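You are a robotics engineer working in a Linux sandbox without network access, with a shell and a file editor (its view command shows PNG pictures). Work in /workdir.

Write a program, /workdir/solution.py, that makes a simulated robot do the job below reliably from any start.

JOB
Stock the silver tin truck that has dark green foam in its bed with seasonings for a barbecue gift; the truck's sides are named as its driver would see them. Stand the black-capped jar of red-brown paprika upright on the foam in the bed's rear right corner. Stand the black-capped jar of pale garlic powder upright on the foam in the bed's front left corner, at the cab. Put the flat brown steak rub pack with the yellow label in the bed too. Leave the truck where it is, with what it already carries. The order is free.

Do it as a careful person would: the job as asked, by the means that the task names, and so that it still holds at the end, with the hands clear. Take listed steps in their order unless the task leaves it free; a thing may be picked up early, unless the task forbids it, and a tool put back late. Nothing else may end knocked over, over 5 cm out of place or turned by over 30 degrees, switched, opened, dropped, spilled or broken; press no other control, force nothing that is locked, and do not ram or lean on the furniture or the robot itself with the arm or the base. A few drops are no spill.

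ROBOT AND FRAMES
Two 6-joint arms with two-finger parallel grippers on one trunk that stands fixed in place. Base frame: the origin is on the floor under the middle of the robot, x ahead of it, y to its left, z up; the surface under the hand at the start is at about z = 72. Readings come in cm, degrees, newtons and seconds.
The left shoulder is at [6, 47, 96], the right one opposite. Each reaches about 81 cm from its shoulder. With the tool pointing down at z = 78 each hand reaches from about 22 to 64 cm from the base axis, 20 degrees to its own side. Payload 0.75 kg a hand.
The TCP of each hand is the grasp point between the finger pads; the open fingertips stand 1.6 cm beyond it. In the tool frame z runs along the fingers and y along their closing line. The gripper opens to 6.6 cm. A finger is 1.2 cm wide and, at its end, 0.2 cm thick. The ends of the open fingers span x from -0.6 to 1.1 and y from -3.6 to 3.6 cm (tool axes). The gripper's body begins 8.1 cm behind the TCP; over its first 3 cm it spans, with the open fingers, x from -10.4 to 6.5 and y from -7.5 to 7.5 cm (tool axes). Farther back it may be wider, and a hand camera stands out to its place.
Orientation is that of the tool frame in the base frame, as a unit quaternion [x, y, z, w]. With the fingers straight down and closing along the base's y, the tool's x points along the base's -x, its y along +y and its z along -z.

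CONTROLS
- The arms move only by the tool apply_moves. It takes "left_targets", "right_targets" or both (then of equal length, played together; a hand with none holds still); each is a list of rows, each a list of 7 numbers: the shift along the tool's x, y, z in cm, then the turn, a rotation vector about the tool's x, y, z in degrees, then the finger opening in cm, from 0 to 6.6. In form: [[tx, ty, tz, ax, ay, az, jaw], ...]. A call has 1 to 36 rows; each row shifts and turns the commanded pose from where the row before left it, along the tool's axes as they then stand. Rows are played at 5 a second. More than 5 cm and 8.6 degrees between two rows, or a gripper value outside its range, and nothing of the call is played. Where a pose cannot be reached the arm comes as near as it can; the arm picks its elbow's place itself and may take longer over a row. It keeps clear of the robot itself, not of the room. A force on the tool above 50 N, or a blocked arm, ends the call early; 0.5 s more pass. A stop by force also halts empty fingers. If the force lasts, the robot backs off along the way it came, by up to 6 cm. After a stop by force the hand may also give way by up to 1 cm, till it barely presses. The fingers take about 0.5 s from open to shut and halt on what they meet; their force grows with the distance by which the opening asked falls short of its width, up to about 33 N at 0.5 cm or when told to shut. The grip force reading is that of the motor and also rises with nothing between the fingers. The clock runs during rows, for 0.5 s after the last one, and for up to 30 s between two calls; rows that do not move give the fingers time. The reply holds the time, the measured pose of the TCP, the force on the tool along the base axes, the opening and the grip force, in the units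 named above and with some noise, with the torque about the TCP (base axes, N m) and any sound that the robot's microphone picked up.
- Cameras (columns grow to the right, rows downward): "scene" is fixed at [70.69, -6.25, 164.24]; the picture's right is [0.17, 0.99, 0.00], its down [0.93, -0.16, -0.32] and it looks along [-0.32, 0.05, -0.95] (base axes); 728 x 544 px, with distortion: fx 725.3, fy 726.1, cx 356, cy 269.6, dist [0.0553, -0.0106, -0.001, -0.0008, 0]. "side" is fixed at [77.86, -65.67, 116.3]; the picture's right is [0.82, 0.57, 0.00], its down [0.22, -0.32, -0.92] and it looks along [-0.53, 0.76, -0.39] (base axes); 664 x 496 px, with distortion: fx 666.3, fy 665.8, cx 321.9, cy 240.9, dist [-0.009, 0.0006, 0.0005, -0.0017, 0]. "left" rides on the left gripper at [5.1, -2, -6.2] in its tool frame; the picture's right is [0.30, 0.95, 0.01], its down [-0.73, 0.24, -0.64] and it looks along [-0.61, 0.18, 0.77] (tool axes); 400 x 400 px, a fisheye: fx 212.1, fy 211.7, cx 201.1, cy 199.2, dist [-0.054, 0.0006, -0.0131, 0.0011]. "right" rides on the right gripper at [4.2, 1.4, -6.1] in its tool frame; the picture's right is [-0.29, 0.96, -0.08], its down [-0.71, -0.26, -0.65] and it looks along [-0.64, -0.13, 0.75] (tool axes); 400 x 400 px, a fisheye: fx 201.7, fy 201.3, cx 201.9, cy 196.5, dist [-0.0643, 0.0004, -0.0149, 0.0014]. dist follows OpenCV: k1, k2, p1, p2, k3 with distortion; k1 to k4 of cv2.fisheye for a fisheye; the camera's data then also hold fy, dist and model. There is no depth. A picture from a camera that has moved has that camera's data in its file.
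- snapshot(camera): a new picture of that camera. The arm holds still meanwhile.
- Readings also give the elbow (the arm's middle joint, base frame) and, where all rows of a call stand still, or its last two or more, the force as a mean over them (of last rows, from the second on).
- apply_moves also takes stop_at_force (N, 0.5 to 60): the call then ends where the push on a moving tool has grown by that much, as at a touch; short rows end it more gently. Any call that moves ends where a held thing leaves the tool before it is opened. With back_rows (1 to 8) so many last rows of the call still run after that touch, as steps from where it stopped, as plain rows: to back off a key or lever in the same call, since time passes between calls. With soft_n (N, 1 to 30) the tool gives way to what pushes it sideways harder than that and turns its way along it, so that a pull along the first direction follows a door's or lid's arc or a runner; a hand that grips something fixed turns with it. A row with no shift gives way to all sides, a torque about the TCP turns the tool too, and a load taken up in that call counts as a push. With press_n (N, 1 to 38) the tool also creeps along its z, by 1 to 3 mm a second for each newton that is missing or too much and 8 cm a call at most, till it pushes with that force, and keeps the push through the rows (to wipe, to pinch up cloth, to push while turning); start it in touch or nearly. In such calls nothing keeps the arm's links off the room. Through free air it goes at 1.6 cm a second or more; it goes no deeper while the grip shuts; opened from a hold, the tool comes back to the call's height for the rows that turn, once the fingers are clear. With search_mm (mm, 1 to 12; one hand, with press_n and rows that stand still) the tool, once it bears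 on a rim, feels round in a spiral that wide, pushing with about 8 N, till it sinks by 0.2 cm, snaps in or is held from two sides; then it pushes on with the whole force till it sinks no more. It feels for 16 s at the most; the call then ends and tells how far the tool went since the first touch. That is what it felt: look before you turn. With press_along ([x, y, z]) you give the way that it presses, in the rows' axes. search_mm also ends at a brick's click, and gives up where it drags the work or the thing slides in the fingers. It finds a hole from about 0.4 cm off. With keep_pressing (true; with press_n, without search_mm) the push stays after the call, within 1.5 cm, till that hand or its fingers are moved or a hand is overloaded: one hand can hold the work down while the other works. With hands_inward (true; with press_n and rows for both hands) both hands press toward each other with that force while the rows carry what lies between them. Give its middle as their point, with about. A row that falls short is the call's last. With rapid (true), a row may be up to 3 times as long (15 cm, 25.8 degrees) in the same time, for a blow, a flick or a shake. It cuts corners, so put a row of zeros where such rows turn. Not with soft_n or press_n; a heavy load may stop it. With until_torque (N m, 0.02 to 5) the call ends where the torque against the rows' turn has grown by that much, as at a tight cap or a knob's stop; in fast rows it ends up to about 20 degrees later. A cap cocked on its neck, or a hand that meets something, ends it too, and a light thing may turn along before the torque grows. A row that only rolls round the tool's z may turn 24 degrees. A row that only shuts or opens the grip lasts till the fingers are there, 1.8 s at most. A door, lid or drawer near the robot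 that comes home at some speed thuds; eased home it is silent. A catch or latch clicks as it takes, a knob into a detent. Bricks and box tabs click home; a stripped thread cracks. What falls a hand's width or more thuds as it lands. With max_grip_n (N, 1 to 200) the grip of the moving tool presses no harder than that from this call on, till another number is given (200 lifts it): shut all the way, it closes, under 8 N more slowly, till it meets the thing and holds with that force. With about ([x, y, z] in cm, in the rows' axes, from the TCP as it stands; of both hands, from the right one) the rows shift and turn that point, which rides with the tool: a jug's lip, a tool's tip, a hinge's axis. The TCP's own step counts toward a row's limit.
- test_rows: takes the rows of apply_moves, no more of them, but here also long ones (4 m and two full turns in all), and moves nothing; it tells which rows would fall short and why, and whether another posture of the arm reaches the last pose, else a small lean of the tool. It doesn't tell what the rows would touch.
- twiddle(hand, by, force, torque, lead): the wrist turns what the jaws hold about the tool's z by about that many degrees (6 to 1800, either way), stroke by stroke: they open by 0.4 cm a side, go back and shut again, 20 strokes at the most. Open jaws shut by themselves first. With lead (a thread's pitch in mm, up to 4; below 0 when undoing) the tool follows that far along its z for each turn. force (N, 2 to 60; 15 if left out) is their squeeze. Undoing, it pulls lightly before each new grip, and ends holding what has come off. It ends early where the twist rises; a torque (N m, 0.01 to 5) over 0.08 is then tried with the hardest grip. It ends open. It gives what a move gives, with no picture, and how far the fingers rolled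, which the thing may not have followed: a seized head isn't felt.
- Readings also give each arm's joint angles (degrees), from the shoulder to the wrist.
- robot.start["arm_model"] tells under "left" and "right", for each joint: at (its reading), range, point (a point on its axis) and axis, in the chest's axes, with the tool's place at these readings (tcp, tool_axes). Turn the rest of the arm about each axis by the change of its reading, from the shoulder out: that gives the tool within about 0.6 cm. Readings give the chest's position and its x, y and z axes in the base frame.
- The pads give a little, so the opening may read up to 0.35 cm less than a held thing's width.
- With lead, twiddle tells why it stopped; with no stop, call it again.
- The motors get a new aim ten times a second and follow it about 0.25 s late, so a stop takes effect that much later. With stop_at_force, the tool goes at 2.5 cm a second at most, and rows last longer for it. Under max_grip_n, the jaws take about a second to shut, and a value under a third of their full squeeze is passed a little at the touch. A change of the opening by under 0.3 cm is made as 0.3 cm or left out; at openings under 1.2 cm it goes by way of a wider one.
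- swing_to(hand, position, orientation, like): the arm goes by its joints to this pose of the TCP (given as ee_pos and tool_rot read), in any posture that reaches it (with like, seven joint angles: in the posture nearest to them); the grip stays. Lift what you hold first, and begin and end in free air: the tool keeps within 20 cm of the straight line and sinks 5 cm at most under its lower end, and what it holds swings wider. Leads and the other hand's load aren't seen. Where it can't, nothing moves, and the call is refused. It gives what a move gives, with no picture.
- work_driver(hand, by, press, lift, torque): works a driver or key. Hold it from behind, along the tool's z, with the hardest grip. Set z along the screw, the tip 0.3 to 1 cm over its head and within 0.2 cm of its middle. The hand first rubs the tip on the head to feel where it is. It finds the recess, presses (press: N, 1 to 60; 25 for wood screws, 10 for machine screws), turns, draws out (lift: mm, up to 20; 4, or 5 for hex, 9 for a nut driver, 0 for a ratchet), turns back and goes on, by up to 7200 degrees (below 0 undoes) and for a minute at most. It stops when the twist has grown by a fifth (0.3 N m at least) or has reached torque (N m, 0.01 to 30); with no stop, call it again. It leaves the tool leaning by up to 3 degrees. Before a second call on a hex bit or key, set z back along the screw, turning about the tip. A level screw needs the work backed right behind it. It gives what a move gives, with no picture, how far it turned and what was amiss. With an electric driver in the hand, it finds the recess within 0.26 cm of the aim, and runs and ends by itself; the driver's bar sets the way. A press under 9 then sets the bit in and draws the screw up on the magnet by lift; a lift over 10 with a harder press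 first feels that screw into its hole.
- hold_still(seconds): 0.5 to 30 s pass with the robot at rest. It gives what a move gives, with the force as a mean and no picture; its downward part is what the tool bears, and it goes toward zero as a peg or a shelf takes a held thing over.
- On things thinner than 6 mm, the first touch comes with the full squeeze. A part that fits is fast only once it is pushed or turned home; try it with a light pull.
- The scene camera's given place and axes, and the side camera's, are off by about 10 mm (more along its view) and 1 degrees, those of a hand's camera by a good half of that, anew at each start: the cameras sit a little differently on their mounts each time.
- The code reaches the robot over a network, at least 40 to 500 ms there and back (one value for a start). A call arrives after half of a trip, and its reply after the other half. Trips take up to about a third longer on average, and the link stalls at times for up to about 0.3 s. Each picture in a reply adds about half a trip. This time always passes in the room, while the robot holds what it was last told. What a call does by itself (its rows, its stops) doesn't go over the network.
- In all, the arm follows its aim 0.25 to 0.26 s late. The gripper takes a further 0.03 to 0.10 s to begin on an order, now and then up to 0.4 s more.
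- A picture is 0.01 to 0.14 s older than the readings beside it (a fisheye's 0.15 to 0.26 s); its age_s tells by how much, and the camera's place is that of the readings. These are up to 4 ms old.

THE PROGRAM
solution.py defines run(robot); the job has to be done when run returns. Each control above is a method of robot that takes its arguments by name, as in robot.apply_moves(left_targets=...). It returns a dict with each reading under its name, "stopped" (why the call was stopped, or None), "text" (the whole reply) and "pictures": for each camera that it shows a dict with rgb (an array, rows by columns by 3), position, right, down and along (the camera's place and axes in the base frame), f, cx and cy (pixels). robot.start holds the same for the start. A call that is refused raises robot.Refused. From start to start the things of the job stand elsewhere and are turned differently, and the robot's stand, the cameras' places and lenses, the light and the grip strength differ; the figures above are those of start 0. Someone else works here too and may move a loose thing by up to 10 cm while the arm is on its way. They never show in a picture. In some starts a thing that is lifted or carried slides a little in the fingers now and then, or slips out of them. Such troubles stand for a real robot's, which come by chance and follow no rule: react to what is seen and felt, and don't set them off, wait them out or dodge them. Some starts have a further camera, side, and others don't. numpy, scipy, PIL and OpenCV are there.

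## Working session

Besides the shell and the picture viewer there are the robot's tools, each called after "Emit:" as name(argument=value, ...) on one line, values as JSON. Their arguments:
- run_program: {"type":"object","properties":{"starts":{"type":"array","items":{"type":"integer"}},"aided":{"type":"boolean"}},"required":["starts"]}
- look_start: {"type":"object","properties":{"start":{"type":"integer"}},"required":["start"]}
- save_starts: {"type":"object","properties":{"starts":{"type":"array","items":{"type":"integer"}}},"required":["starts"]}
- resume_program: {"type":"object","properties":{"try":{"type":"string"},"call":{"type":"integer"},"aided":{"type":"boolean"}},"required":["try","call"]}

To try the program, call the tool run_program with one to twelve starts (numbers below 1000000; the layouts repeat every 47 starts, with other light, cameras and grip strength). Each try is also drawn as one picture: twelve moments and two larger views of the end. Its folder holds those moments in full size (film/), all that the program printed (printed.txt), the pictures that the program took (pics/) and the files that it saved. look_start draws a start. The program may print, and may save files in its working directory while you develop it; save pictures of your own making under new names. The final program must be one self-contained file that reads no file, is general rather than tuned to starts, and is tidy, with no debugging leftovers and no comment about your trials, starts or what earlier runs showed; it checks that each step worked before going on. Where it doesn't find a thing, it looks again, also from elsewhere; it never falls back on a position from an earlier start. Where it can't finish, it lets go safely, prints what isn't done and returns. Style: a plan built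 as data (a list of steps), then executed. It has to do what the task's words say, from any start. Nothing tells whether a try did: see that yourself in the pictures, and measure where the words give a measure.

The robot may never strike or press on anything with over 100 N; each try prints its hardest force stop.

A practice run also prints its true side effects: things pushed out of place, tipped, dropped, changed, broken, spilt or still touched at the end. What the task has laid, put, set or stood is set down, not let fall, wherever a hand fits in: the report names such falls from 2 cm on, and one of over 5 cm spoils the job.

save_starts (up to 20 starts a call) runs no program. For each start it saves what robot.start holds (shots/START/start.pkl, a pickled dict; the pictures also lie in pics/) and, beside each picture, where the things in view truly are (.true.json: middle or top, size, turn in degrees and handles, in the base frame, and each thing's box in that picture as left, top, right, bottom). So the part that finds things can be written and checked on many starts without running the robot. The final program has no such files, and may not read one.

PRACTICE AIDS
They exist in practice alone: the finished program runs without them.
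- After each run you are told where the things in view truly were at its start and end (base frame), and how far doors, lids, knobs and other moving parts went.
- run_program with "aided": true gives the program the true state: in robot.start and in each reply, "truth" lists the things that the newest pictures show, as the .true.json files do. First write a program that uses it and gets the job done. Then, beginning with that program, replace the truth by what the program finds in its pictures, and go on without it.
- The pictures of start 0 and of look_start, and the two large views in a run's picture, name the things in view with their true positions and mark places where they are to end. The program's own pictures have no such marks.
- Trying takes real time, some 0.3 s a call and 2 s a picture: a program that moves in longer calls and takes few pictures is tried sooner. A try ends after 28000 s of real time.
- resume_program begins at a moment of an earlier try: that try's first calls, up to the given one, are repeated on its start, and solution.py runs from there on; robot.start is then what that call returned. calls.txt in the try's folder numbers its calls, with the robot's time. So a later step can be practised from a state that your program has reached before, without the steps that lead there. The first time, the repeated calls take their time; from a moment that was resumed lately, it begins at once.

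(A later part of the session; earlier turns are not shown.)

```bash
cd /workdir && ls -la . src dev runs | head -120 && cat src/a_geometry.py
```

```text
.:
total 72
drwxr-xr-x  9 agent agent  4096 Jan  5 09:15 .
drwxr-xr-x 22 root  root   4096 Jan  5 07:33 ..
drwxr-xr-x  2 agent agent  4096 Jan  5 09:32 dev
drwxr-xr-x  2 agent agent  4096 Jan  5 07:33 pics
drwxr-xr-x 19 agent agent  4096 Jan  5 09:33 runs
drwxr-xr-x 36 agent agent  4096 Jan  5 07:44 shots
-rw-r--r--  1 agent agent 36525 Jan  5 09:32 solution.py
drwxr-xr-x  2 agent agent  4096 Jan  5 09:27 src
drwxr-xr-x  3 agent agent  4096 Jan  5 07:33 start0
drwxr-xr-x  2 agent agent  4096 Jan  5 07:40 view

dev:
total 41240
drwxr-xr-x 2 agent agent     4096 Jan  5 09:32 .
drwxr-xr-x 9 agent agent     4096 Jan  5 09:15 ..
-rw-r--r-- 1 agent agent     4717 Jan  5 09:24 004_start3.st
-rw-r--r-- 1 agent agent     4717 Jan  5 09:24 004_start5.st
-rw-r--r-- 1 agent agent     4717 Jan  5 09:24 004_start8.st
-rw-r--r-- 1 agent agent     4498 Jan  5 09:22 ba.py
-rw-r--r-- 1 agent agent     4702 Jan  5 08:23 base0.py
-rw-r--r-- 1 agent agent      279 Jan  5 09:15 build.py
-rw-r--r-- 1 agent agent 40126827 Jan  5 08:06 calib.pkl
-rw-r--r-- 1 agent agent     2436 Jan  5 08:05 calib.py
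-rw-r--r-- 1 agent agent     1989 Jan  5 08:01 cam.py
-rw-r--r-- 1 agent agent      729 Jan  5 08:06 err.py
-rw-r--r-- 1 agent agent      858 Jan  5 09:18 f1.py
-rw-r--r-- 1 agent agent      651 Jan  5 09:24 f2.py
-rw-r--r-- 1 agent agent      633 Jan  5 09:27 f3.py
-rw-r--r-- 1 agent agent      408 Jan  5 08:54 k1.py
-rw-r--r-- 1 agent agent     1837 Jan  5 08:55 k2.py
-rw-r--r-- 1 agent agent     1370 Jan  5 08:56 k3.py
-rw-r--r-- 1 agent agent     1483 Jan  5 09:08 k4.py
-rw-r--r-- 1 agent agent      459 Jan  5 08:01 lg.py
-rw-r--r-- 1 agent agent      924 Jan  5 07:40 mont.py
-rw-r--r-- 1 agent agent     2001 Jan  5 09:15 off.py
-rw-r--r-- 1 agent agent      782 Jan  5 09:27 rec.py
-rw-r--r-- 1 agent agent  1909106 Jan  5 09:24 res.pkl
-rw-r--r-- 1 agent agent     1311 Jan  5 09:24 shape.pkl
-rw-r--r-- 1 agent agent      572 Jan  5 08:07 show.py
-rw-r--r-- 1 agent agent    35007 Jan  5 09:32 sol.py
-rw-r--r-- 1 agent agent      436 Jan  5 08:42 t1.py
-rw-r--r-- 1 agent agent      800 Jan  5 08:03 tab.py
-rw-r--r-- 1 agent agent      804 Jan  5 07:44 tab2.py
-rw-r--r-- 1 agent agent     6619 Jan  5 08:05 tm.py
-rw-r--r-- 1 agent agent      299 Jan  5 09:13 v1.py
-rw-r--r-- 1 agent agent     1900 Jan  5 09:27 x1.py
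-rw-r--r-- 1 agent agent      736 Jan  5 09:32 x2.py

runs:
total 76
drwxr-xr-x 19 agent agent 4096 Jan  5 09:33 .
drwxr-xr-x  9 agent agent 4096 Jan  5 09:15 ..
drwxr-xr-x  4 agent agent 4096 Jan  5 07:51 003_start1
drwxr-xr-x  4 agent agent 4096 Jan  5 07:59 004_start3
drwxr-xr-x  4 agent agent 4096 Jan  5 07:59 004_start5
drwxr-xr-x  4 agent agent 4096 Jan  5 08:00 004_start8
drwxr-xr-x  4 agent agent 4096 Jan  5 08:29 005_start8
drwxr-xr-x  4 agent agent 4096 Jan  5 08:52 006_start1
drwxr-xr-x  4 agent agent 4096 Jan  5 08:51 006_start4
drwxr-xr-x  4 agent agent 4096 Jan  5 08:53 006_start8
drwxr-xr-x  4 agent agent 4096 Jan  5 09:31 007_start0
drwxr-xr-x  4 agent agent 4096 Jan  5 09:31 007_start12
drwxr-xr-x  4 agent agent 4096 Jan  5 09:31 007_start16
drwxr-xr-x  4 agent agent 4096 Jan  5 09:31 007_start32
drwxr-xr-x  4 agent agent 4096 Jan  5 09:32 007_start49
drwxr-xr-x  4 agent agent 4096 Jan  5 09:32 007_start56
drwxr-xr-x  4 agent agent 4096 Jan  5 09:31 007_start6
drwxr-xr-x  4 agent agent 4096 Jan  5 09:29 007_start61
drwxr-xr-x  4 agent agent 4096 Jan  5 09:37 008_start3

src:
total 52
drwxr-xr-x 2 agent agent  4096 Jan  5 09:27 .
drwxr-xr-x 9 agent agent  4096 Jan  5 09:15 ..
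-rw-r--r-- 1 agent agent  5431 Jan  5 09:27 a_geometry.py
-rw-r--r-- 1 agent agent  7786 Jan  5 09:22 b_shapes.py
-rw-r--r-- 1 agent agent  4493 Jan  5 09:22 c_view.py
-rw-r--r-- 1 agent agent 11619 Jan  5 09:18 d_world.py
-rw-r--r-- 1 agent agent  5678 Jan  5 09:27 f_rig.py
"""Stock the tin gift truck with a jar of paprika, a jar of garlic powder and a steak rub pack.

Outline models of the truck, the goods and the fingers are matched to every picture. One Kalman
filter turns the matches into the places of the things and the errors of arms and cameras.
Lengths are in cm and angles in degrees; poses are 4 x 4 matrices.
"""
import itertools
import time
from dataclasses import dataclass

import cv2
import numpy as np
from scipy.spatial.transform import Rotation

HANDS = ("left", "right")
OPEN = 6.6
X, Y, Z = np.eye(3)


# ---------------------------------------------------------------- geometry

def unit(vectors):
    return vectors / (np.linalg.norm(vectors, axis=-1, keepdims=True) + 1e-12)


def pose_of(position=(0, 0, 0), rotation=np.eye(3)):
    pose = np.eye(4)
    pose[:3, :3], pose[:3, 3] = rotation, position
    return pose


def shift(x=0.0, y=0.0, z=0.0):
    return pose_of((x, y, z))


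def turn(vector):
    return pose_of(rotation=cv2.Rodrigues(np.radians(vector))[0])


def twist(six):
    return shift(*six[:3]) @ turn(six[3:])


def turn_of(pose):
    return Rotation.from_matrix(pose[:3, :3]).as_rotvec(degrees=True)


def apply(pose, points):
    return np.asarray(points, float) @ pose[:3, :3].T + pose[:3, 3]


def relative(base, pose):
    return np.linalg.solve(base, pose)


def bearing(vector):
    return np.degrees(np.arctan2(vector[1], vector[0]))


def level(angle):
    """Horizontal unit vectors with these bearings."""
    angle = np.radians(angle)
    return np.stack([np.cos(angle), np.sin(angle), 0 * angle], -1)


def wrap(angle, period=360):
    return (angle + period / 2) % period - period / 2


def lean(pose):
    return np.degrees(np.arccos(np.clip(pose[2, 2], -1, 1)))


def distance(a, b):
    return np.linalg.norm(a[:3, 3] - b[:3, 3])


def blend(a, b, part):
    pose = a @ turn(part * turn_of(relative(a, b)))
    pose[:3, 3] += part * (b[:3, 3] - a[:3, 3])
    return pose


def tool_pose(position, heading, tilt):
    """Fingers down, then tipped towards the heading; they close along a level line."""
    return shift(*position) @ turn(heading * Z) @ turn((180 - tilt) * Y)


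class Chain:
    """Kinematics of one arm."""

    def __init__(self, model, chest):
        self.used = np.linalg.norm(model["axis"], axis=1) > 0.5
        self.rest = np.array(model["at"])[self.used]
        self.limits = np.array(model["range"])[self.used]
        self.points = apply(chest, model["point"])[self.used]
        self.axes = unit(np.array(model["axis"])[self.used]) @ chest[:3, :3].T
        tool_axes = Rotation.from_matrix(np.transpose(model["tool_axes"]))
        self.tool = chest @ pose_of(model["tcp"], tool_axes.as_matrix())
        self.shoulder = self.points[1]

    def links(self, joints):
        """The tool's pose, and the point and the axis of each joint."""
        pose, points, axes = np.eye(4), [], []
        for point, axis, angle in zip(self.points, self.axes, joints - self.rest):
            points.append(apply(pose, point))
            axes.append(pose[:3, :3] @ axis)
            hinge = turn(axis * angle)
            hinge[:3, 3] = point - hinge[:3, :3] @ point
            pose = pose @ hinge
        return pose @ self.tool, np.array(points), np.array(axes)

    def forward(self, joints):
        return self.links(joints)[0]

    def inverse(self, target, joints):
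        """The joint angles near the given ones that come closest to the target."""
        joints = np.array(joints, float)
        for _ in range(40):
            pose, points, axes = self.links(joints)
            spin = cv2.Rodrigues(target[:3, :3] @ pose[:3, :3].T)[0].ravel()
            error = np.r_[target[:3, 3] - pose[:3, 3], 20 * spin]
            if np.linalg.norm(error) < 2e-3:
                break
            rates = np.c_[np.cross(axes, pose[:3, 3] - points), 20 * axes]
            step = np.degrees(np.linalg.solve(rates @ rates.T + 0.3 * np.eye(6), rates @ error))
            joints += step / max(1, np.abs(step).max() / 25)
        return joints

    def posture(self, target):
        """The joint angles, elbow up and wrist bent down, that reach the target, or None."""
        _, points, _ = self.links(self.rest)
        wrist = apply(target @ np.linalg.inv(self.tool), points[4]) - self.shoulder
        upper, fore = np.linalg.norm(points[[2, 4]] - points[[1, 2]], axis=1)
        if not 18 < np.linalg.norm(wrist) < upper + fore - 0.7:
            return None

        def arm_angles(span):
            length = np.linalg.norm(span)
            at_shoulder = np.arccos((upper ** 2 + length ** 2 - fore ** 2) / (2 * upper * length))
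            at_elbow = np.arccos((upper ** 2 + fore ** 2 - length ** 2) / (2 * upper * fore))
            return np.array([self.axes[0, 2] * bearing(span),
                             -np.degrees(np.arcsin(span[2] / length) + at_shoulder), -np.degrees(at_elbow)])

        joints = np.r_[self.rest[:3] + arm_angles(wrist) - arm_angles(points[4] - self.shoulder), 0, 0, 0]
        straight, _, axes = self.links(joints)
        frame = np.column_stack([axes[3], axes[4], np.cross(axes[3], axes[4])])
        bend = Rotation.from_matrix(frame.T @ target[:3, :3] @ straight[:3, :3].T @ frame)
        joints[3:] = bend.as_euler("XYX", degrees=True) * (1, 1, np.sign(axes[3] @ axes[5]))
        return joints if np.all((joints > self.limits[:, 0]) & (joints < self.limits[:, 1])) else None
```

```bash
cd /workdir && cat src/b_shapes.py src/c_view.py
```

```text
# ---------------------------------------------------------------- shapes

BRIGHT, COOL = 0, 1     # the picture channels in which edges are sought


@dataclass
class Edge:
    """Points along an edge, their tangents, and the side on which the channel is lower."""
    points: np.ndarray
    tangents: np.ndarray
    low_side: np.ndarray
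    channel: int = BRIGHT


def line(start, end, low_side, channel=BRIGHT, spacing=0.35):
    start, span = np.array(start, float), np.subtract(end, start)
    count = max(3, int(np.linalg.norm(span) / spacing))
    points = start + np.outer((np.arange(count) + 0.5) / count, span)
    return Edge(points, np.tile(unit(span), (count, 1)), np.tile(low_side, (count, 1)), channel)


def arc(centre, radius, first, last, inward=1, upward=0, channel=BRIGHT):
    count = max(3, int(np.radians(last - first) * radius / 0.3))
    angles = first + (last - first) * (np.arange(count) + 0.5) / count
    spokes = level(angles)
    return Edge(centre + radius * spokes, level(angles + 90), upward * Z - inward * spokes, channel)


def rounded(edge, eye, radius):
    """The outline of a tube round this edge."""
    outward = unit(np.cross(edge.tangents, edge.points - eye))
    outward *= -np.sign(np.sum(outward * edge.low_side, 1, keepdims=True))
    return Edge(edge.points + radius * outward, edge.tangents, -outward, edge.channel)


def box_outline(eye, box, channel=BRIGHT):
    """The edges of a box that stand against the background."""
    box = np.array(box, float)
    facing = np.array([eye < box[0], eye > box[1]])
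    edges = []
    for axis, a, b in itertools.product(range(3), (0, 1), (0, 1)):
        i, j = (axis + 1) % 3, (axis + 2) % 3
        if facing[a, i] != facing[b, j]:
            ends, inward = box.copy(), np.zeros(3)
            ends[:, i], ends[:, j] = box[a, i], box[b, j]
            inward[[i, j]] = 1 - 2 * a, 1 - 2 * b
            edges.append(line(*ends, inward, channel))
    return edges


class Truck:
    """Origin in the middle of the foam's top, x towards the cab, y to the driver's left."""
    stretches = np.ones((1, 3))
    stretch_spread = [0.025]
    least_match = 0.4
    foam_height = 4.55
    P = dict(wy=5.2, wz=1.35, oy=6.39, oz=1.75, xr=-7.89, tz=1.5, cx0=7.97, cx1=12.77, cy=5.29, cz=6.75,
             hx=17.98, hy=5.1, hz=3.36, s0=0.57, s1=4.4, sy0=-2.07, sy1=-1.25, ox=2.21, oyy=2.44, orr=1.17,
             fx=5.76, fy=2.61, fr=2.01, bx=-8.0, by=5.3, bz=-3.4, ex=-7.95, sz=0.0)
    screens = np.array([
        [(8.2, -5.1, -3), (12.5, 5.1, 6.6)], [(12.5, -4.9, -3), (17.7, 4.9, 3.2)],
        [(-7.8, -5.1, -3.1), (8.2, 5.1, -0.1)], [(-7.95, -5.2, -1), (-7.9, 5.2, 1.3)],
        [(-7.8, 5.25, -1), (7.9, 5.3, 1.3)], [(-7.8, -5.3, -1), (7.9, -5.25, 1.3)],
        [(-7.8, -6.2, 1.4), (7.9, -5.6, 1.45)], [(-3.5, 2.1, 0), (0, 5.1, 6.7)],
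        [(0, 4.3, 0), (6.2, 6.6, 2.8)], [(-8.2, 3.2, 0), (-3, 5.1, 1.4)]])

    def edges(self, eye):
        g = type('o', (), self.P)
        edges = [line((g.xr, -g.wy, g.tz), (g.xr, g.wy, g.tz), X),
                 line((g.s0, g.sy0, g.sz), (g.s1, g.sy0, g.sz), Y), line((g.s0, g.sy1, g.sz), (g.s1, g.sy1, g.sz), -Y),
                 line((g.s0, g.sy0, g.sz), (g.s0, g.sy1, g.sz), X), line((g.s1, g.sy0, g.sz), (g.s1, g.sy1, g.sz), -X),
                 arc((g.ox, g.oyy, g.sz), g.orr, 0, 360), arc((g.fx, g.fy, g.sz), g.fr, 0, 360)]
        for side in (-1, 1):
            down_the_rail = (0, -side, -0.35)
            edges += [line((-7.8, side * g.wy, g.wz), (7.8, side * g.wy, g.wz), down_the_rail),
                      line((-7.8, side * g.oy, g.oz), (7.8, side * g.oy, g.oz), down_the_rail),
                      line((g.ex, side * g.wy, g.wz), (g.ex, side * g.oy, g.oz), X)]
        cab = box_outline(eye, [(g.cx0, -g.cy, 2), (g.cx1, g.cy, g.cz)])
        hood = box_outline(eye, [(13.2, -g.hy, 0), (g.hx, g.hy, g.hz)])
        bed = box_outline(eye, [(g.bx, -g.by, g.bz), (8, g.by, 1.3)])
        edges += [e for e in cab if e.points[0, 2] > 6 or (e.tangents[0, 2] and e.points[0, 0] < 9)]
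        edges += [e for e in hood if e.points[0, 2] > 3 and e.points[-1, 0] > 14]
        return edges + [e for e in bed if e.points[-1, 0] < -7 and e.points[0, 2] < 0]


class Jar:
    """Origin in the middle of the foot."""
    stretches = np.array([(1, 1, 0), (0, 0, 1)])
    stretch_spread = [0.06, 0.06]
    least_match = 0.45
    P = dict(r=2.0, cr=2.1, h=9.4, rho=0.2, cz=7.5, b0=4.6, b1=6.3, frho=0.2)
    screens = np.array([[(-1.9, -1.9, 0), (1.9, 1.9, 9.4)]])

    def edges(self, eye):
        g = type('o', (), self.P)
        towards = bearing(eye)
        half = np.degrees(np.arccos(min(1, 2.1 / np.hypot(*eye[:2]))))
        near, far = (towards - half, towards + half), (towards + half, towards + 360 - half)
        edges = [rounded(arc((g.h - g.rho) * Z, g.cr - g.rho, *(far if eye[2] > g.h else near), 1, -1), eye, g.rho)]
        if half > 30:
            edges.append(rounded(arc(g.frho * Z, g.r - g.frho, *(far if eye[2] < 0 else near), 1, 1), eye, g.frho))
            front = towards - 0.7 * half, towards + 0.7 * half
            edges += [arc(g.cz * Z, g.cr, *front, 0, 1), arc(g.b0 * Z, g.r, *front, 0, 1, COOL)]
            for out in level(np.array(near)):
                edges += [line(g.cr * out + 7.6 * Z, g.cr * out + 9.1 * Z, -out),
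                          line(g.r * out + 0.4 * Z, g.r * out + 6.2 * Z, -out)]
        return edges


class Pack:
    """Origin in the middle of the foot, x along its width; a thin seam stands on its top."""
    stretches = np.array([(1, 0, 0), (0, 0, 1)])
    stretch_spread = [0.03, 0.03]
    least_match = 0.4
    P = dict(w=1.85, t=0.6, h=8.1, rho=0.2, fw=1.8, ft=0.1, fh=8.7)
    screens = np.array([[(-1.9, -0.7, 0), (1.9, 0.7, 8.7)]])

    def edges(self, eye):
        g = type('o', (), self.P)
        core = np.array([(-g.w + g.rho, -g.t + g.rho, g.rho), (g.w - g.rho, g.t - g.rho, g.h - g.rho)])
        seam = np.array([(-g.fw, -g.ft, 8.0), (g.fw, g.ft, g.fh)])
        body = [rounded(edge, eye, g.rho) for edge in box_outline(eye, core, COOL)]
        return (beside(body, eye, seam) +
                beside(box_outline(eye, seam, COOL), eye, core + [[-g.rho], [g.rho]]))


class Fingers:
    """Both fingers of a hand, in the tool's frame."""
    stretches = np.zeros((0, 3))
    stretch_spread = []
    least_match = 0.55
    P = dict(ix=-1.15, iy=0.0, i0=-0.6, o0x=0.6, o0y=0.25, ox=1.2, oy=2.0, tz=1.6)

    def __init__(self, opening):
        self.half = opening / 2
        slabs = np.array([[(-0.75, self.half - 0.15, 0.8 - back), (1 + 0.2 * back, self.half + 0.9 + 0.55 * back, 1.8 - back)]
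                          for back in range(10)])
        self.screens = np.vstack([slabs, slabs * (1, -1, 1)])

    def edges(self, eye):
        g = type('o', (), self.P)
        lines = np.array([[(-0.5, 0, g.tz), (0.5, 0, g.tz), -Z],
                          [(g.i0, 0, 1.5), (g.ix, g.iy, -3), (1, 0.2, 0)],
                          [(g.o0x, g.o0y, 1.5), (g.ox, g.oy, -2), (-1, -1, 0)]])
        lines[:, :2, 1] += self.half
        return [line(*parts, spacing=0.2) for parts in np.vstack([lines, lines * (1, -1, 1)])]


def crossings(origins, directions, boxes):
    """How far along each ray it enters and leaves each box."""
    reach = (boxes - origins[:, None, None]) / (directions[:, None, None] + 1e-9)
    return reach.min(2).max(2), reach.max(2).min(2)


def beside(edges, eye, box):
    """Those parts of the edges that the eye sees neither before nor behind the box."""
    parts = []
    for edge in edges:
        enter, leave = crossings(edge.points, eye - edge.points, box[None])
        keep = enter[:, 0] > leave[:, 0]
        parts.append(Edge(edge.points[keep], edge.tangents[keep], edge.low_side[keep], edge.channel))
    return parts


# ---------------------------------------------------------------- pictures

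def sample(image, pixels):
    """Interpolated values at an array of pixel positions; zero outside the picture."""
    flat = pixels.reshape(-1, 2).astype(np.float32)
    padded = np.zeros((len(flat) // 1024 + 1, 1024, 2), np.float32)
    padded.reshape(-1, 2)[:len(flat)] = flat
    values = cv2.remap(image, padded, None, cv2.INTER_LINEAR)
    depth = image.shape[2:]
    return values.reshape((-1,) + depth)[:len(flat)].reshape(pixels.shape[:-1] + depth)


class View:
    """A picture, its lens, and the joint angles and openings of both arms at that moment."""

    def __init__(self, camera, picture, joints, openings):
        self.camera, self.joints, self.openings = camera, joints, openings
        self.pose = camera_pose(picture)
        self.focal = np.array([picture["f"], picture.get("fy", picture["f"])])
        self.centre = np.array([picture["cx"], picture["cy"]])
        self.distortion = picture.get("dist", np.zeros(5))
        self.fisheye = picture.get("model") == "fisheye"
        self.rgb = np.asarray(picture["rgb"], np.float32)
        bright = cv2.GaussianBlur(self.rgb.mean(2), (0, 0), 0.7)
        smooth = cv2.GaussianBlur(self.rgb, (0, 0), 1.0)
        self.inside = np.zeros_like(bright)
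        self.inside[3:-3, 3:-3] = 1
        if self.fisheye:
            rows, columns = np.indices(bright.shape)
            rim = np.linalg.norm(self.project(apply(turn(62 * Y), Z)) - self.centre)
            self.inside *= np.hypot(columns - self.centre[0], rows - self.centre[1]) < rim
        lit = (self.inside > 0) & (bright > np.median(bright[self.inside > 0]))
        self.white = np.median(smooth[lit], axis=0)
        balanced = smooth * self.white.mean() / self.white
        self.channels = np.dstack([bright, balanced[..., 2] - balanced[..., 0]])
        self.gain = self.inside / (bright + 18)

    def project(self, points):
        """Pixels of points that are given in the camera's frame."""
        x, y, z = np.moveaxis(points, -1, 0)
        if self.fisheye:
            radius = np.hypot(x, y) + 1e-9
            angle = np.arctan2(radius, z)
            bend = np.polyval([*self.distortion[::-1], 1], np.minimum(angle, 1.3) ** 2)
            plane = points[..., :2] * (angle * bend / radius)[..., None]
        else:
            k1, k2, p1, p2, k3 = self.distortion
            x, y = np.clip([x, y] / np.maximum(z, 1e-3), -2, 2)
            square = x * x + y * y
            bend = np.polyval([k3, k2, k1, 1], np.minimum(square, 1))
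            plane = np.stack([x * bend + 2 * p1 * x * y + p2 * (square + 2 * x * x),
                              y * bend + 2 * p2 * x * y + p1 * (square + 2 * y * y)], -1)
        return plane * self.focal + self.centre

    def slopes(self, channel, blur):
        """The gradient of a channel in relation to the local brightness."""
        image = cv2.GaussianBlur(self.channels[..., channel], (0, 0), blur)
        gradient = np.dstack([cv2.Sobel(image, cv2.CV_32F, 1, 0), cv2.Sobel(image, cv2.CV_32F, 0, 1)])
        return gradient * (self.gain * np.hypot(1, blur) / 8).astype(np.float32)[..., None]

    def find_edges(self, pixels, normals, channels, reach):
        """The offset of the likeliest rising edge along each normal, and its strength (0 to 1)."""
        offsets = np.arange(-reach - 1, reach + 1.1, 0.5)
        across = pixels[:, None] + offsets[:, None] * normals[:, None]
        along = np.multiply.outer([-1.5, 0, 1.5], normals @ [[0, 1], [-1, 0]])[:, :, None]
        index = np.arange(len(pixels))
        profile = sample(self.channels, across + along).mean(0)[index, :, channels]
        slope = profile[:, 2:] - profile[:, :-2]
        before, middle, after = slope[:, :-2], slope[:, 1:-1], slope[:, 2:]
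        strength = middle * sample(self.gain, across[:, 2:-2])
        strength *= (middle >= before) & (middle > after) & (strength > 0.012)
        offsets = offsets[2:-2]
        best = index, np.argmax(strength * np.exp(-(offsets / reach) ** 2), axis=1)
        curve = np.minimum(before[best] - 2 * middle[best] + after[best], -1e-6)
        fraction = np.clip(0.25 * (before[best] - after[best]) / curve, -0.5, 0.5)
        return offsets[best[1]] + fraction, np.minimum(strength[best] / 0.06, 1)


def camera_pose(picture):
    axes = np.column_stack([picture["right"], picture["down"], picture["along"]])
    return pose_of(picture["position"], Rotation.from_matrix(axes).as_matrix())
```

```bash
cd /workdir && cat src/d_world.py src/f_rig.py
```

```text
# ---------------------------------------------------------------- estimation

class Belief:
    """A Gaussian over named groups of unknowns."""

    def __init__(self):
        self.slots, self.mean, self.cov = {}, np.zeros(0), np.zeros((0, 0))

    def reset(self, key, spread, mean=0.0):
        if key not in self.slots:
            self.slots[key] = len(self.mean) + np.arange(len(spread))
            self.mean, self.cov = (np.pad(a, (0, len(spread))) for a in (self.mean, self.cov))
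        slot = self.slots[key]
        self.mean[slot] = mean
        self.cov[slot] = self.cov[:, slot] = 0
        self.loosen(key, spread)

    def loosen(self, key, spread):
        self.cov[self.slots[key], self.slots[key]] += np.square(spread)

    def __getitem__(self, key):
        return self.mean[self.slots[key]]

    def modes(self, keys):
        """The indices of these groups, and independent ways in which they and the rest may err."""
        index = np.concatenate([self.slots[key] for key in dict.fromkeys(keys)])
        index = index[self.cov[index, index] > 1e-12]
        variances, axes = np.linalg.eigh(self.cov[np.ix_(index, index)])
        return index, self.cov[:, index] @ axes / np.sqrt(np.maximum(variances, 1e-12))


@dataclass
class Thing:
    """A shape at a pose relative to its carrier: the table, the truck or a hand."""
    shape: object
    carrier: str
    pose: np.ndarray


class World:
    """What is known of the things and of the errors of the arms and the cameras."""
    JOINT_ERROR = [1.2, 0.8, 0.8, 3.0, 2.5, 3.0]
    JOINT_PLAY = [0.04, 0.04, 0.04, 0.15, 0.12, 0.15]

    def __init__(self, chains, mounts, fixed_cameras):
        self.chains, self.mounts = chains, mounts
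        self.things, self.belief = {}, Belief()
        self.random = np.random.default_rng(0)
        self.belief.reset("table", [1.5], 72.0)
        for camera in fixed_cameras:
            self.belief.reset((camera, "mount"), [1.0, 1.0, 2.0, 1.0, 1.0, 1.0])
        for hand in HANDS:
            self.belief.reset((hand, "mount"), [0.45, 0.45, 0.6, 0.5, 0.5, 0.5])
            self.belief.reset((hand, "joints"), self.JOINT_ERROR)
            self.belief.reset((hand, "play"), self.JOINT_PLAY)

    def attend(self, view):
        """Take up the state of the hands in this view."""
        for hand in HANDS:
            self.belief.reset((hand, "play"), self.JOINT_PLAY)
            self.put((hand, "fingers"), Fingers(view.openings[hand]), hand, np.eye(4), np.zeros(6))

    def put(self, name, shape, carrier, pose, spread):
        """Start afresh on where a thing is; what is known of its size stays."""
        if (name, "size") not in self.belief.slots:
            self.belief.reset((name, "size"), shape.stretch_spread)
        self.belief.reset((name, "pose"), spread)
        self.things[name] = Thing(shape, carrier, pose)

    def joint_error(self, hand):
        return self.belief[hand, "joints"] + self.belief[hand, "play"]

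    def scale(self, name):
        return 1 + self.belief[name, "size"] @ self.things[name].shape.stretches

    def pose(self, name, moment=None):
        """The true pose of the table, a hand or a thing; the moment holds the arms' readings."""
        if name == "table":
            return shift(z=self.belief["table"][0])
        if name in HANDS:
            return self.chains[name].forward(moment.joints[name] + self.joint_error(name))
        thing = self.things[name]
        pose = self.pose(thing.carrier, moment) @ thing.pose @ twist(self.belief[name, "pose"])
        if isinstance(thing.shape, Truck):
            return pose @ shift(z=Truck.foam_height * self.scale(name)[2])
        return pose

    def placement(self, name, moment=None):
        """The map from a thing's model to the base frame, with its size."""
        return self.pose(name, moment) @ np.diag([*self.scale(name), 1])

    def camera(self, view):
        name = view.camera
        given = self.pose(name, view) @ self.mounts[name] if name in HANDS else view.pose
        return given @ twist(self.belief[name, "mount"])

    def unknowns(self, name):
        """The groups of unknowns on which the pose of this camera, hand or thing depends."""
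        if name == "table":
            return [name]
        if name in HANDS:
            return [(name, "mount"), (name, "joints"), (name, "play")]
        if name in self.things:
            return [(name, "pose"), (name, "size")] + self.unknowns(self.things[name].carrier)
        return [(name, "mount")]

    def in_sight(self, view, points, ignore=()):
        """Which of these points are in the picture and not hidden by a thing or an arm."""
        camera = self.camera(view)
        eye = camera[:3, 3]
        seen = sample(view.inside, view.project(apply(np.linalg.inv(camera), points))) > 0.99
        for name, thing in self.things.items():
            if name not in ignore:
                back = np.linalg.inv(self.placement(name, view))
                local = apply(back, points)
                enter, leave = crossings(local, apply(back, eye) - local, thing.shape.screens)
                seen &= np.all(np.minimum(leave, 1) < np.maximum(enter, 0.002), axis=1)
        for hand in HANDS:
            if hand != view.camera:
                tool, joints, _ = self.chains[hand].links(view.joints[hand])
                limb = np.vstack([np.linspace(joints[1], joints[2], 6), np.linspace(joints[2], joints[4], 7),
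                                  apply(tool, [(0, 0, -16), (0, 4, -10), (0, -4, -10), (-7, 0, -10)])])
                miss = np.linalg.norm(np.cross(unit(points - eye)[:, None], limb - eye), axis=2)
                seen &= miss.min(1) > 5.5
        return seen

    def match(self, view, name):
        """Fit a thing to a picture and, if it is there, learn from it. Tells whether it was."""
        fit = Fit(self, view, name)
        good = fit.quality > self.things[name].shape.least_match and fit.surprise < 6
        if good:
            self.belief.mean, self.belief.cov = fit.mean, fit.cov
        self.last = fit
        return good


class Fit:
    """The best match of one thing's edges to one picture that the belief allows."""

    def __init__(self, world, view, name):
        self.world, self.view, self.name = world, view, name
        self.quality, self.surprise = 0.0, 0.0
        self.mean, self.cov = world.belief.mean, world.belief.cov
        self.gather()
        if self.shown > 0.2:
            keys = world.unknowns(view.camera) + world.unknowns(name)
            self.index, self.modes = world.belief.modes(keys)
            self.refine(self.search())

    def gather(self):
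        """Collect the model's edge points that the picture should show."""
        placement = self.world.placement(self.name, self.view)
        eye = relative(placement, self.world.camera(self.view))[:3, 3]
        shape = self.world.things[self.name].shape
        edges = shape.edges(eye)
        points, tangents, low = (np.vstack([getattr(edge, part) for edge in edges])
                                 for part in ("points", "tangents", "low_side"))
        owner = np.repeat(np.arange(len(edges)), [len(edge.points) for edge in edges])
        ignore = () if isinstance(shape, Truck) else (self.name,)
        seen = self.world.in_sight(self.view, apply(placement, points), ignore)
        self.shown = seen.mean()
        handed = np.sum(np.cross(points - eye, tangents) * low, 1)
        self.points, self.tangents = points[seen], (tangents * np.sign(handed)[:, None])[seen]
        self.channels = np.array([edge.channel for edge in edges])[owner[seen]]
        model_error = 0.03 * self.view.focal[0] / np.linalg.norm(self.points - eye, axis=1)
        crowd = np.maximum(np.bincount(owner[seen])[owner[seen]] / 3, 2)
        self.trust = 1 / ((0.3 ** 2 + model_error ** 2) * crowd)
        self.seen, self.owner, self.eye = seen, owner, eye

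    def pixels(self, mean, points):
        belief = self.world.belief
        kept, belief.mean = belief.mean, mean
        to_camera = relative(self.world.camera(self.view), self.world.placement(self.name, self.view))
        belief.mean = kept
        return self.view.project(apply(to_camera, points))

    def outline(self, amounts):
        """Pixels and normals of the edge points, given so much of each mode."""
        mean = self.world.belief.mean + self.modes @ amounts
        pixels, ahead = self.pixels(mean, np.array([self.points, self.points + 0.02 * self.tangents]))
        return pixels, unit(ahead - pixels) @ [[0, -1], [1, 0]]

    def rates(self, amounts):
        """How the pixels move with each mode."""
        mean = self.world.belief.mean + self.modes @ amounts
        nudges = 1e-4 * np.eye(len(mean))[self.index]
        moved = np.stack([self.pixels(mean + nudge, self.points) for nudge in nudges], -1)
        return (moved - self.pixels(mean, self.points)[..., None]) / 1e-4 @ self.modes[self.index]

    def search(self):
        """A random search, from coarse to fine, along the modes that move the outline most."""
        start = np.zeros(self.modes.shape[1])
        (pixels, normals), rates = self.outline(start), self.rates(start)
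        across = np.einsum("ni,nik->nk", normals, rates) / np.sqrt(len(pixels))
        _, spreads, axes = np.linalg.svd(across, full_matrices=False)
        spreads, axes = spreads[spreads > 0.5], axes[spreads > 0.5]
        if not len(spreads):
            return start
        motion = (rates @ axes.T).reshape(-1, len(spreads)).T.astype(np.float32)
        count = int(np.clip(30 * np.prod(1 + spreads), 300, 12000))
        guesses = 1.3 * self.world.random.normal(size=(count, len(spreads)))
        weights = np.sqrt(self.trust) / np.sqrt(self.trust).sum()
        for blur in (2.5, 1.8, 1.2, 0.8, 0.5):
            moved = pixels.astype(np.float32) + (guesses.astype(np.float32) @ motion).reshape(len(guesses), -1, 2)
            scores = -0.004 * np.sum(guesses ** 2, 1)
            for channel in np.unique(self.channels):
                own = self.channels == channel
                slope = np.einsum("gni,ni->gn", sample(self.view.slopes(channel, blur), moved[:, own]), normals[own])
                scores += np.clip(slope / 0.08, 0, 1) @ weights[own]
            best = guesses[np.argsort(-scores)[:30]]
            steps = self.world.random.normal(size=(40,) + best.shape) * np.minimum(0.6 * blur / spreads, 0.7)
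            guesses = np.vstack([best, *(best + steps)])
        return best[0] @ axes

    def refine(self, amounts):
        """An iterated Kalman update that pays little heed to stray edges."""
        rates = self.rates(amounts)
        for reach in (4, 3, 2, 2):
            pixels, normals = self.outline(amounts)
            offsets, strength = self.view.find_edges(pixels, normals, self.channels, reach)
            across = np.einsum("ni,nik->nk", normals, rates)
            wanted = offsets + across @ amounts
            for _ in range(5):
                misses = wanted - across @ amounts
                weighted = across.T * (self.trust * strength / (1 + (misses / (0.5 * reach)) ** 2) ** 2)
                remaining = np.linalg.inv(weighted @ across + np.eye(len(amounts)))
                amounts = remaining @ weighted @ wanted
        self.quality = np.average(strength * (np.abs(misses) < 1.0), weights=np.sqrt(self.trust))
        self.surprise = np.linalg.norm(amounts)
        self.mean = self.mean + self.modes @ amounts
        self.cov = self.cov - self.modes @ (np.eye(len(amounts)) - remaining) @ self.modes.T
        self.dbg = (pixels + offsets[:, None] * normals, normals, strength, misses)


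# ---------------------------------------------------------------- the robot

class Setback(Exception):
    """A step has not worked."""


class Rig:
    """Moves the hands to true poses, allowing for the friction in the joints, and takes pictures."""

    def __init__(self, robot):
        self.robot, start = robot, robot.start
        chest = pose_of(start["chest position"], np.transpose(start["chest axes"]))
        self.chains = {hand: Chain(start["arm_model"][hand], chest) for hand in HANDS}
        self.fixed_cameras = [name for name in ("scene", "side") if name in start["pictures"]]
        self.jaws = dict.fromkeys(HANDS, OPEN)
        self.lead = {hand: np.zeros(6) for hand in HANDS}
        self.read(start)
        self.mounts = {hand: relative(chain.forward(self.joints[hand]), camera_pose(start["pictures"][hand]))
                       for hand, chain in self.chains.items()}
        self.world = World(self.chains, self.mounts, self.fixed_cameras)

    def read(self, reply):
        self.joints, self.openings = {}, {}
        for hand, chain in self.chains.items():
            tool = pose_of(reply[f"{hand}_ee_pos"], Rotation.from_quat(reply[f"{hand}_tool_rot"]).as_matrix())
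            self.joints[hand] = chain.inverse(tool, np.array(reply[f"{hand}_joint angles"])[chain.used])
            self.openings[hand] = reply[f"{hand}_opening"]

    def tool(self, hand):
        return self.world.pose(hand, self)

    def snapshot(self, camera):
        time.sleep(0.7)     # a picture is older than its readings, so the arm has to be at rest
        picture = self.robot.snapshot(camera=camera)["pictures"][camera]
        if camera in HANDS:
            tool = camera_pose(picture) @ np.linalg.inv(self.mounts[camera])
            self.joints[camera] = self.chains[camera].inverse(tool, self.joints[camera])
        view = View(camera, picture, dict(self.joints), dict(self.openings))
        self.world.attend(view)
        return view

    def friction(self, hand):
        """By how much each joint's command has to lead before the joint moves."""
        points = self.chains[hand].links(self.joints[hand])[1]
        stretch = np.linalg.norm((points[4] - points[1])[:2])
        return np.array([0.14, 0.35 + 0.0125 * stretch, 0.42, 0.1, 0.16, 0.14])

    def follow(self, hand, path, **options):
        """Lead the joints along a path of readings."""
        chain, friction = self.chains[hand], self.friction(hand)
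        lead = self.lead[hand]
        reached = turning_point = self.joints[hand]
        commands = [reached + lead]
        for joints in path:
            moves = np.abs(joints - reached) > 0.03
            way = np.sign(joints - reached)
            turning_point = np.where(moves & (way * lead < 0), reached, turning_point)
            lead = np.where(moves, way * np.maximum(friction, way * lead), lead)
            if len(commands) == 1:
                commands.append(reached + lead)
            reached = np.where(moves, joints, reached)
            commands.append(reached + lead)
        poses = [chain.forward(command + DROOP) for command in commands + commands[-1:]]
        rows = [row for a, b in zip(poses, poses[1:]) for row in rows_between(a, b, self.jaws[hand])]
        for first in range(0, len(rows), 36):
            reply = self.robot.apply_moves(**{f"{hand}_targets": rows[first:first + 36]}, **options)
            self.read(reply)
            if reply["stopped"]:
                self.lead[hand] = np.zeros(6)
                raise Setback(f"the {hand} arm was stopped ({reply['stopped']})")
        travel = self.joints[hand] - turning_point
        self.lead[hand] = np.where(np.abs(travel) > 1, np.sign(travel) * friction, commands[-1] - self.joints[hand])

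    def move(self, hand, target, step=2.5):
        """Take the hand along a straight line, by about this much in each row."""
        chain, error = self.chains[hand], self.world.joint_error(hand)
        first, start = self.joints[hand] + error, self.tool(hand)
        last = chain.posture(target)
        if last is None:
            raise Setback(f"a pose is out of the {hand} arm's reach")
        count = int(max(distance(start, target) / step, np.abs(last - first).max() / 5)) + 1
        path = []
        for part in (1 - np.cos(np.linspace(0, np.pi, count + 1)[1:])) / 2:
            joints = first + part * (last - first)
            pose = pose_of(blend(start, target, part)[:3, 3], chain.forward(joints)[:3, :3])
            path.append(chain.inverse(pose, joints) - error)
        self.follow(hand, path)

    def settle(self, hand, target, tolerance=0.12, step=1.0, point=np.eye(4)):
        """Move, then correct until this point of the tool is where the target puts it."""
        for _ in range(6):
            if distance(self.tool(hand) @ point, target @ point) < tolerance:
                return
            self.move(hand, target, step)

    def set_jaws(self, hand, opening, **options):
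        self.jaws[hand] = float(opening)
        rows = [[0.0] * 6 + [self.jaws[hand]]] * 4
        self.read(self.robot.apply_moves(**{f"{hand}_targets": rows}, **options))


DROOP = np.array([0, -1.0, -0.3, 0, 0, 0])     # what a command lies above the joint that bears the arm


def rows_between(a, b, jaw):
    """Rows for apply_moves from one pose to another, none of them too long."""
    count = int(max(distance(a, b) / 4.8, np.linalg.norm(turn_of(relative(a, b))) / 8.3)) + 1
    poses = [blend(a, b, part) for part in np.linspace(0, 1, count + 1)]
    steps = [relative(before, after) for before, after in zip(poses, poses[1:])]
    return [[*step[:3, 3].tolist(), *turn_of(step).tolist(), jaw] for step in steps]
```

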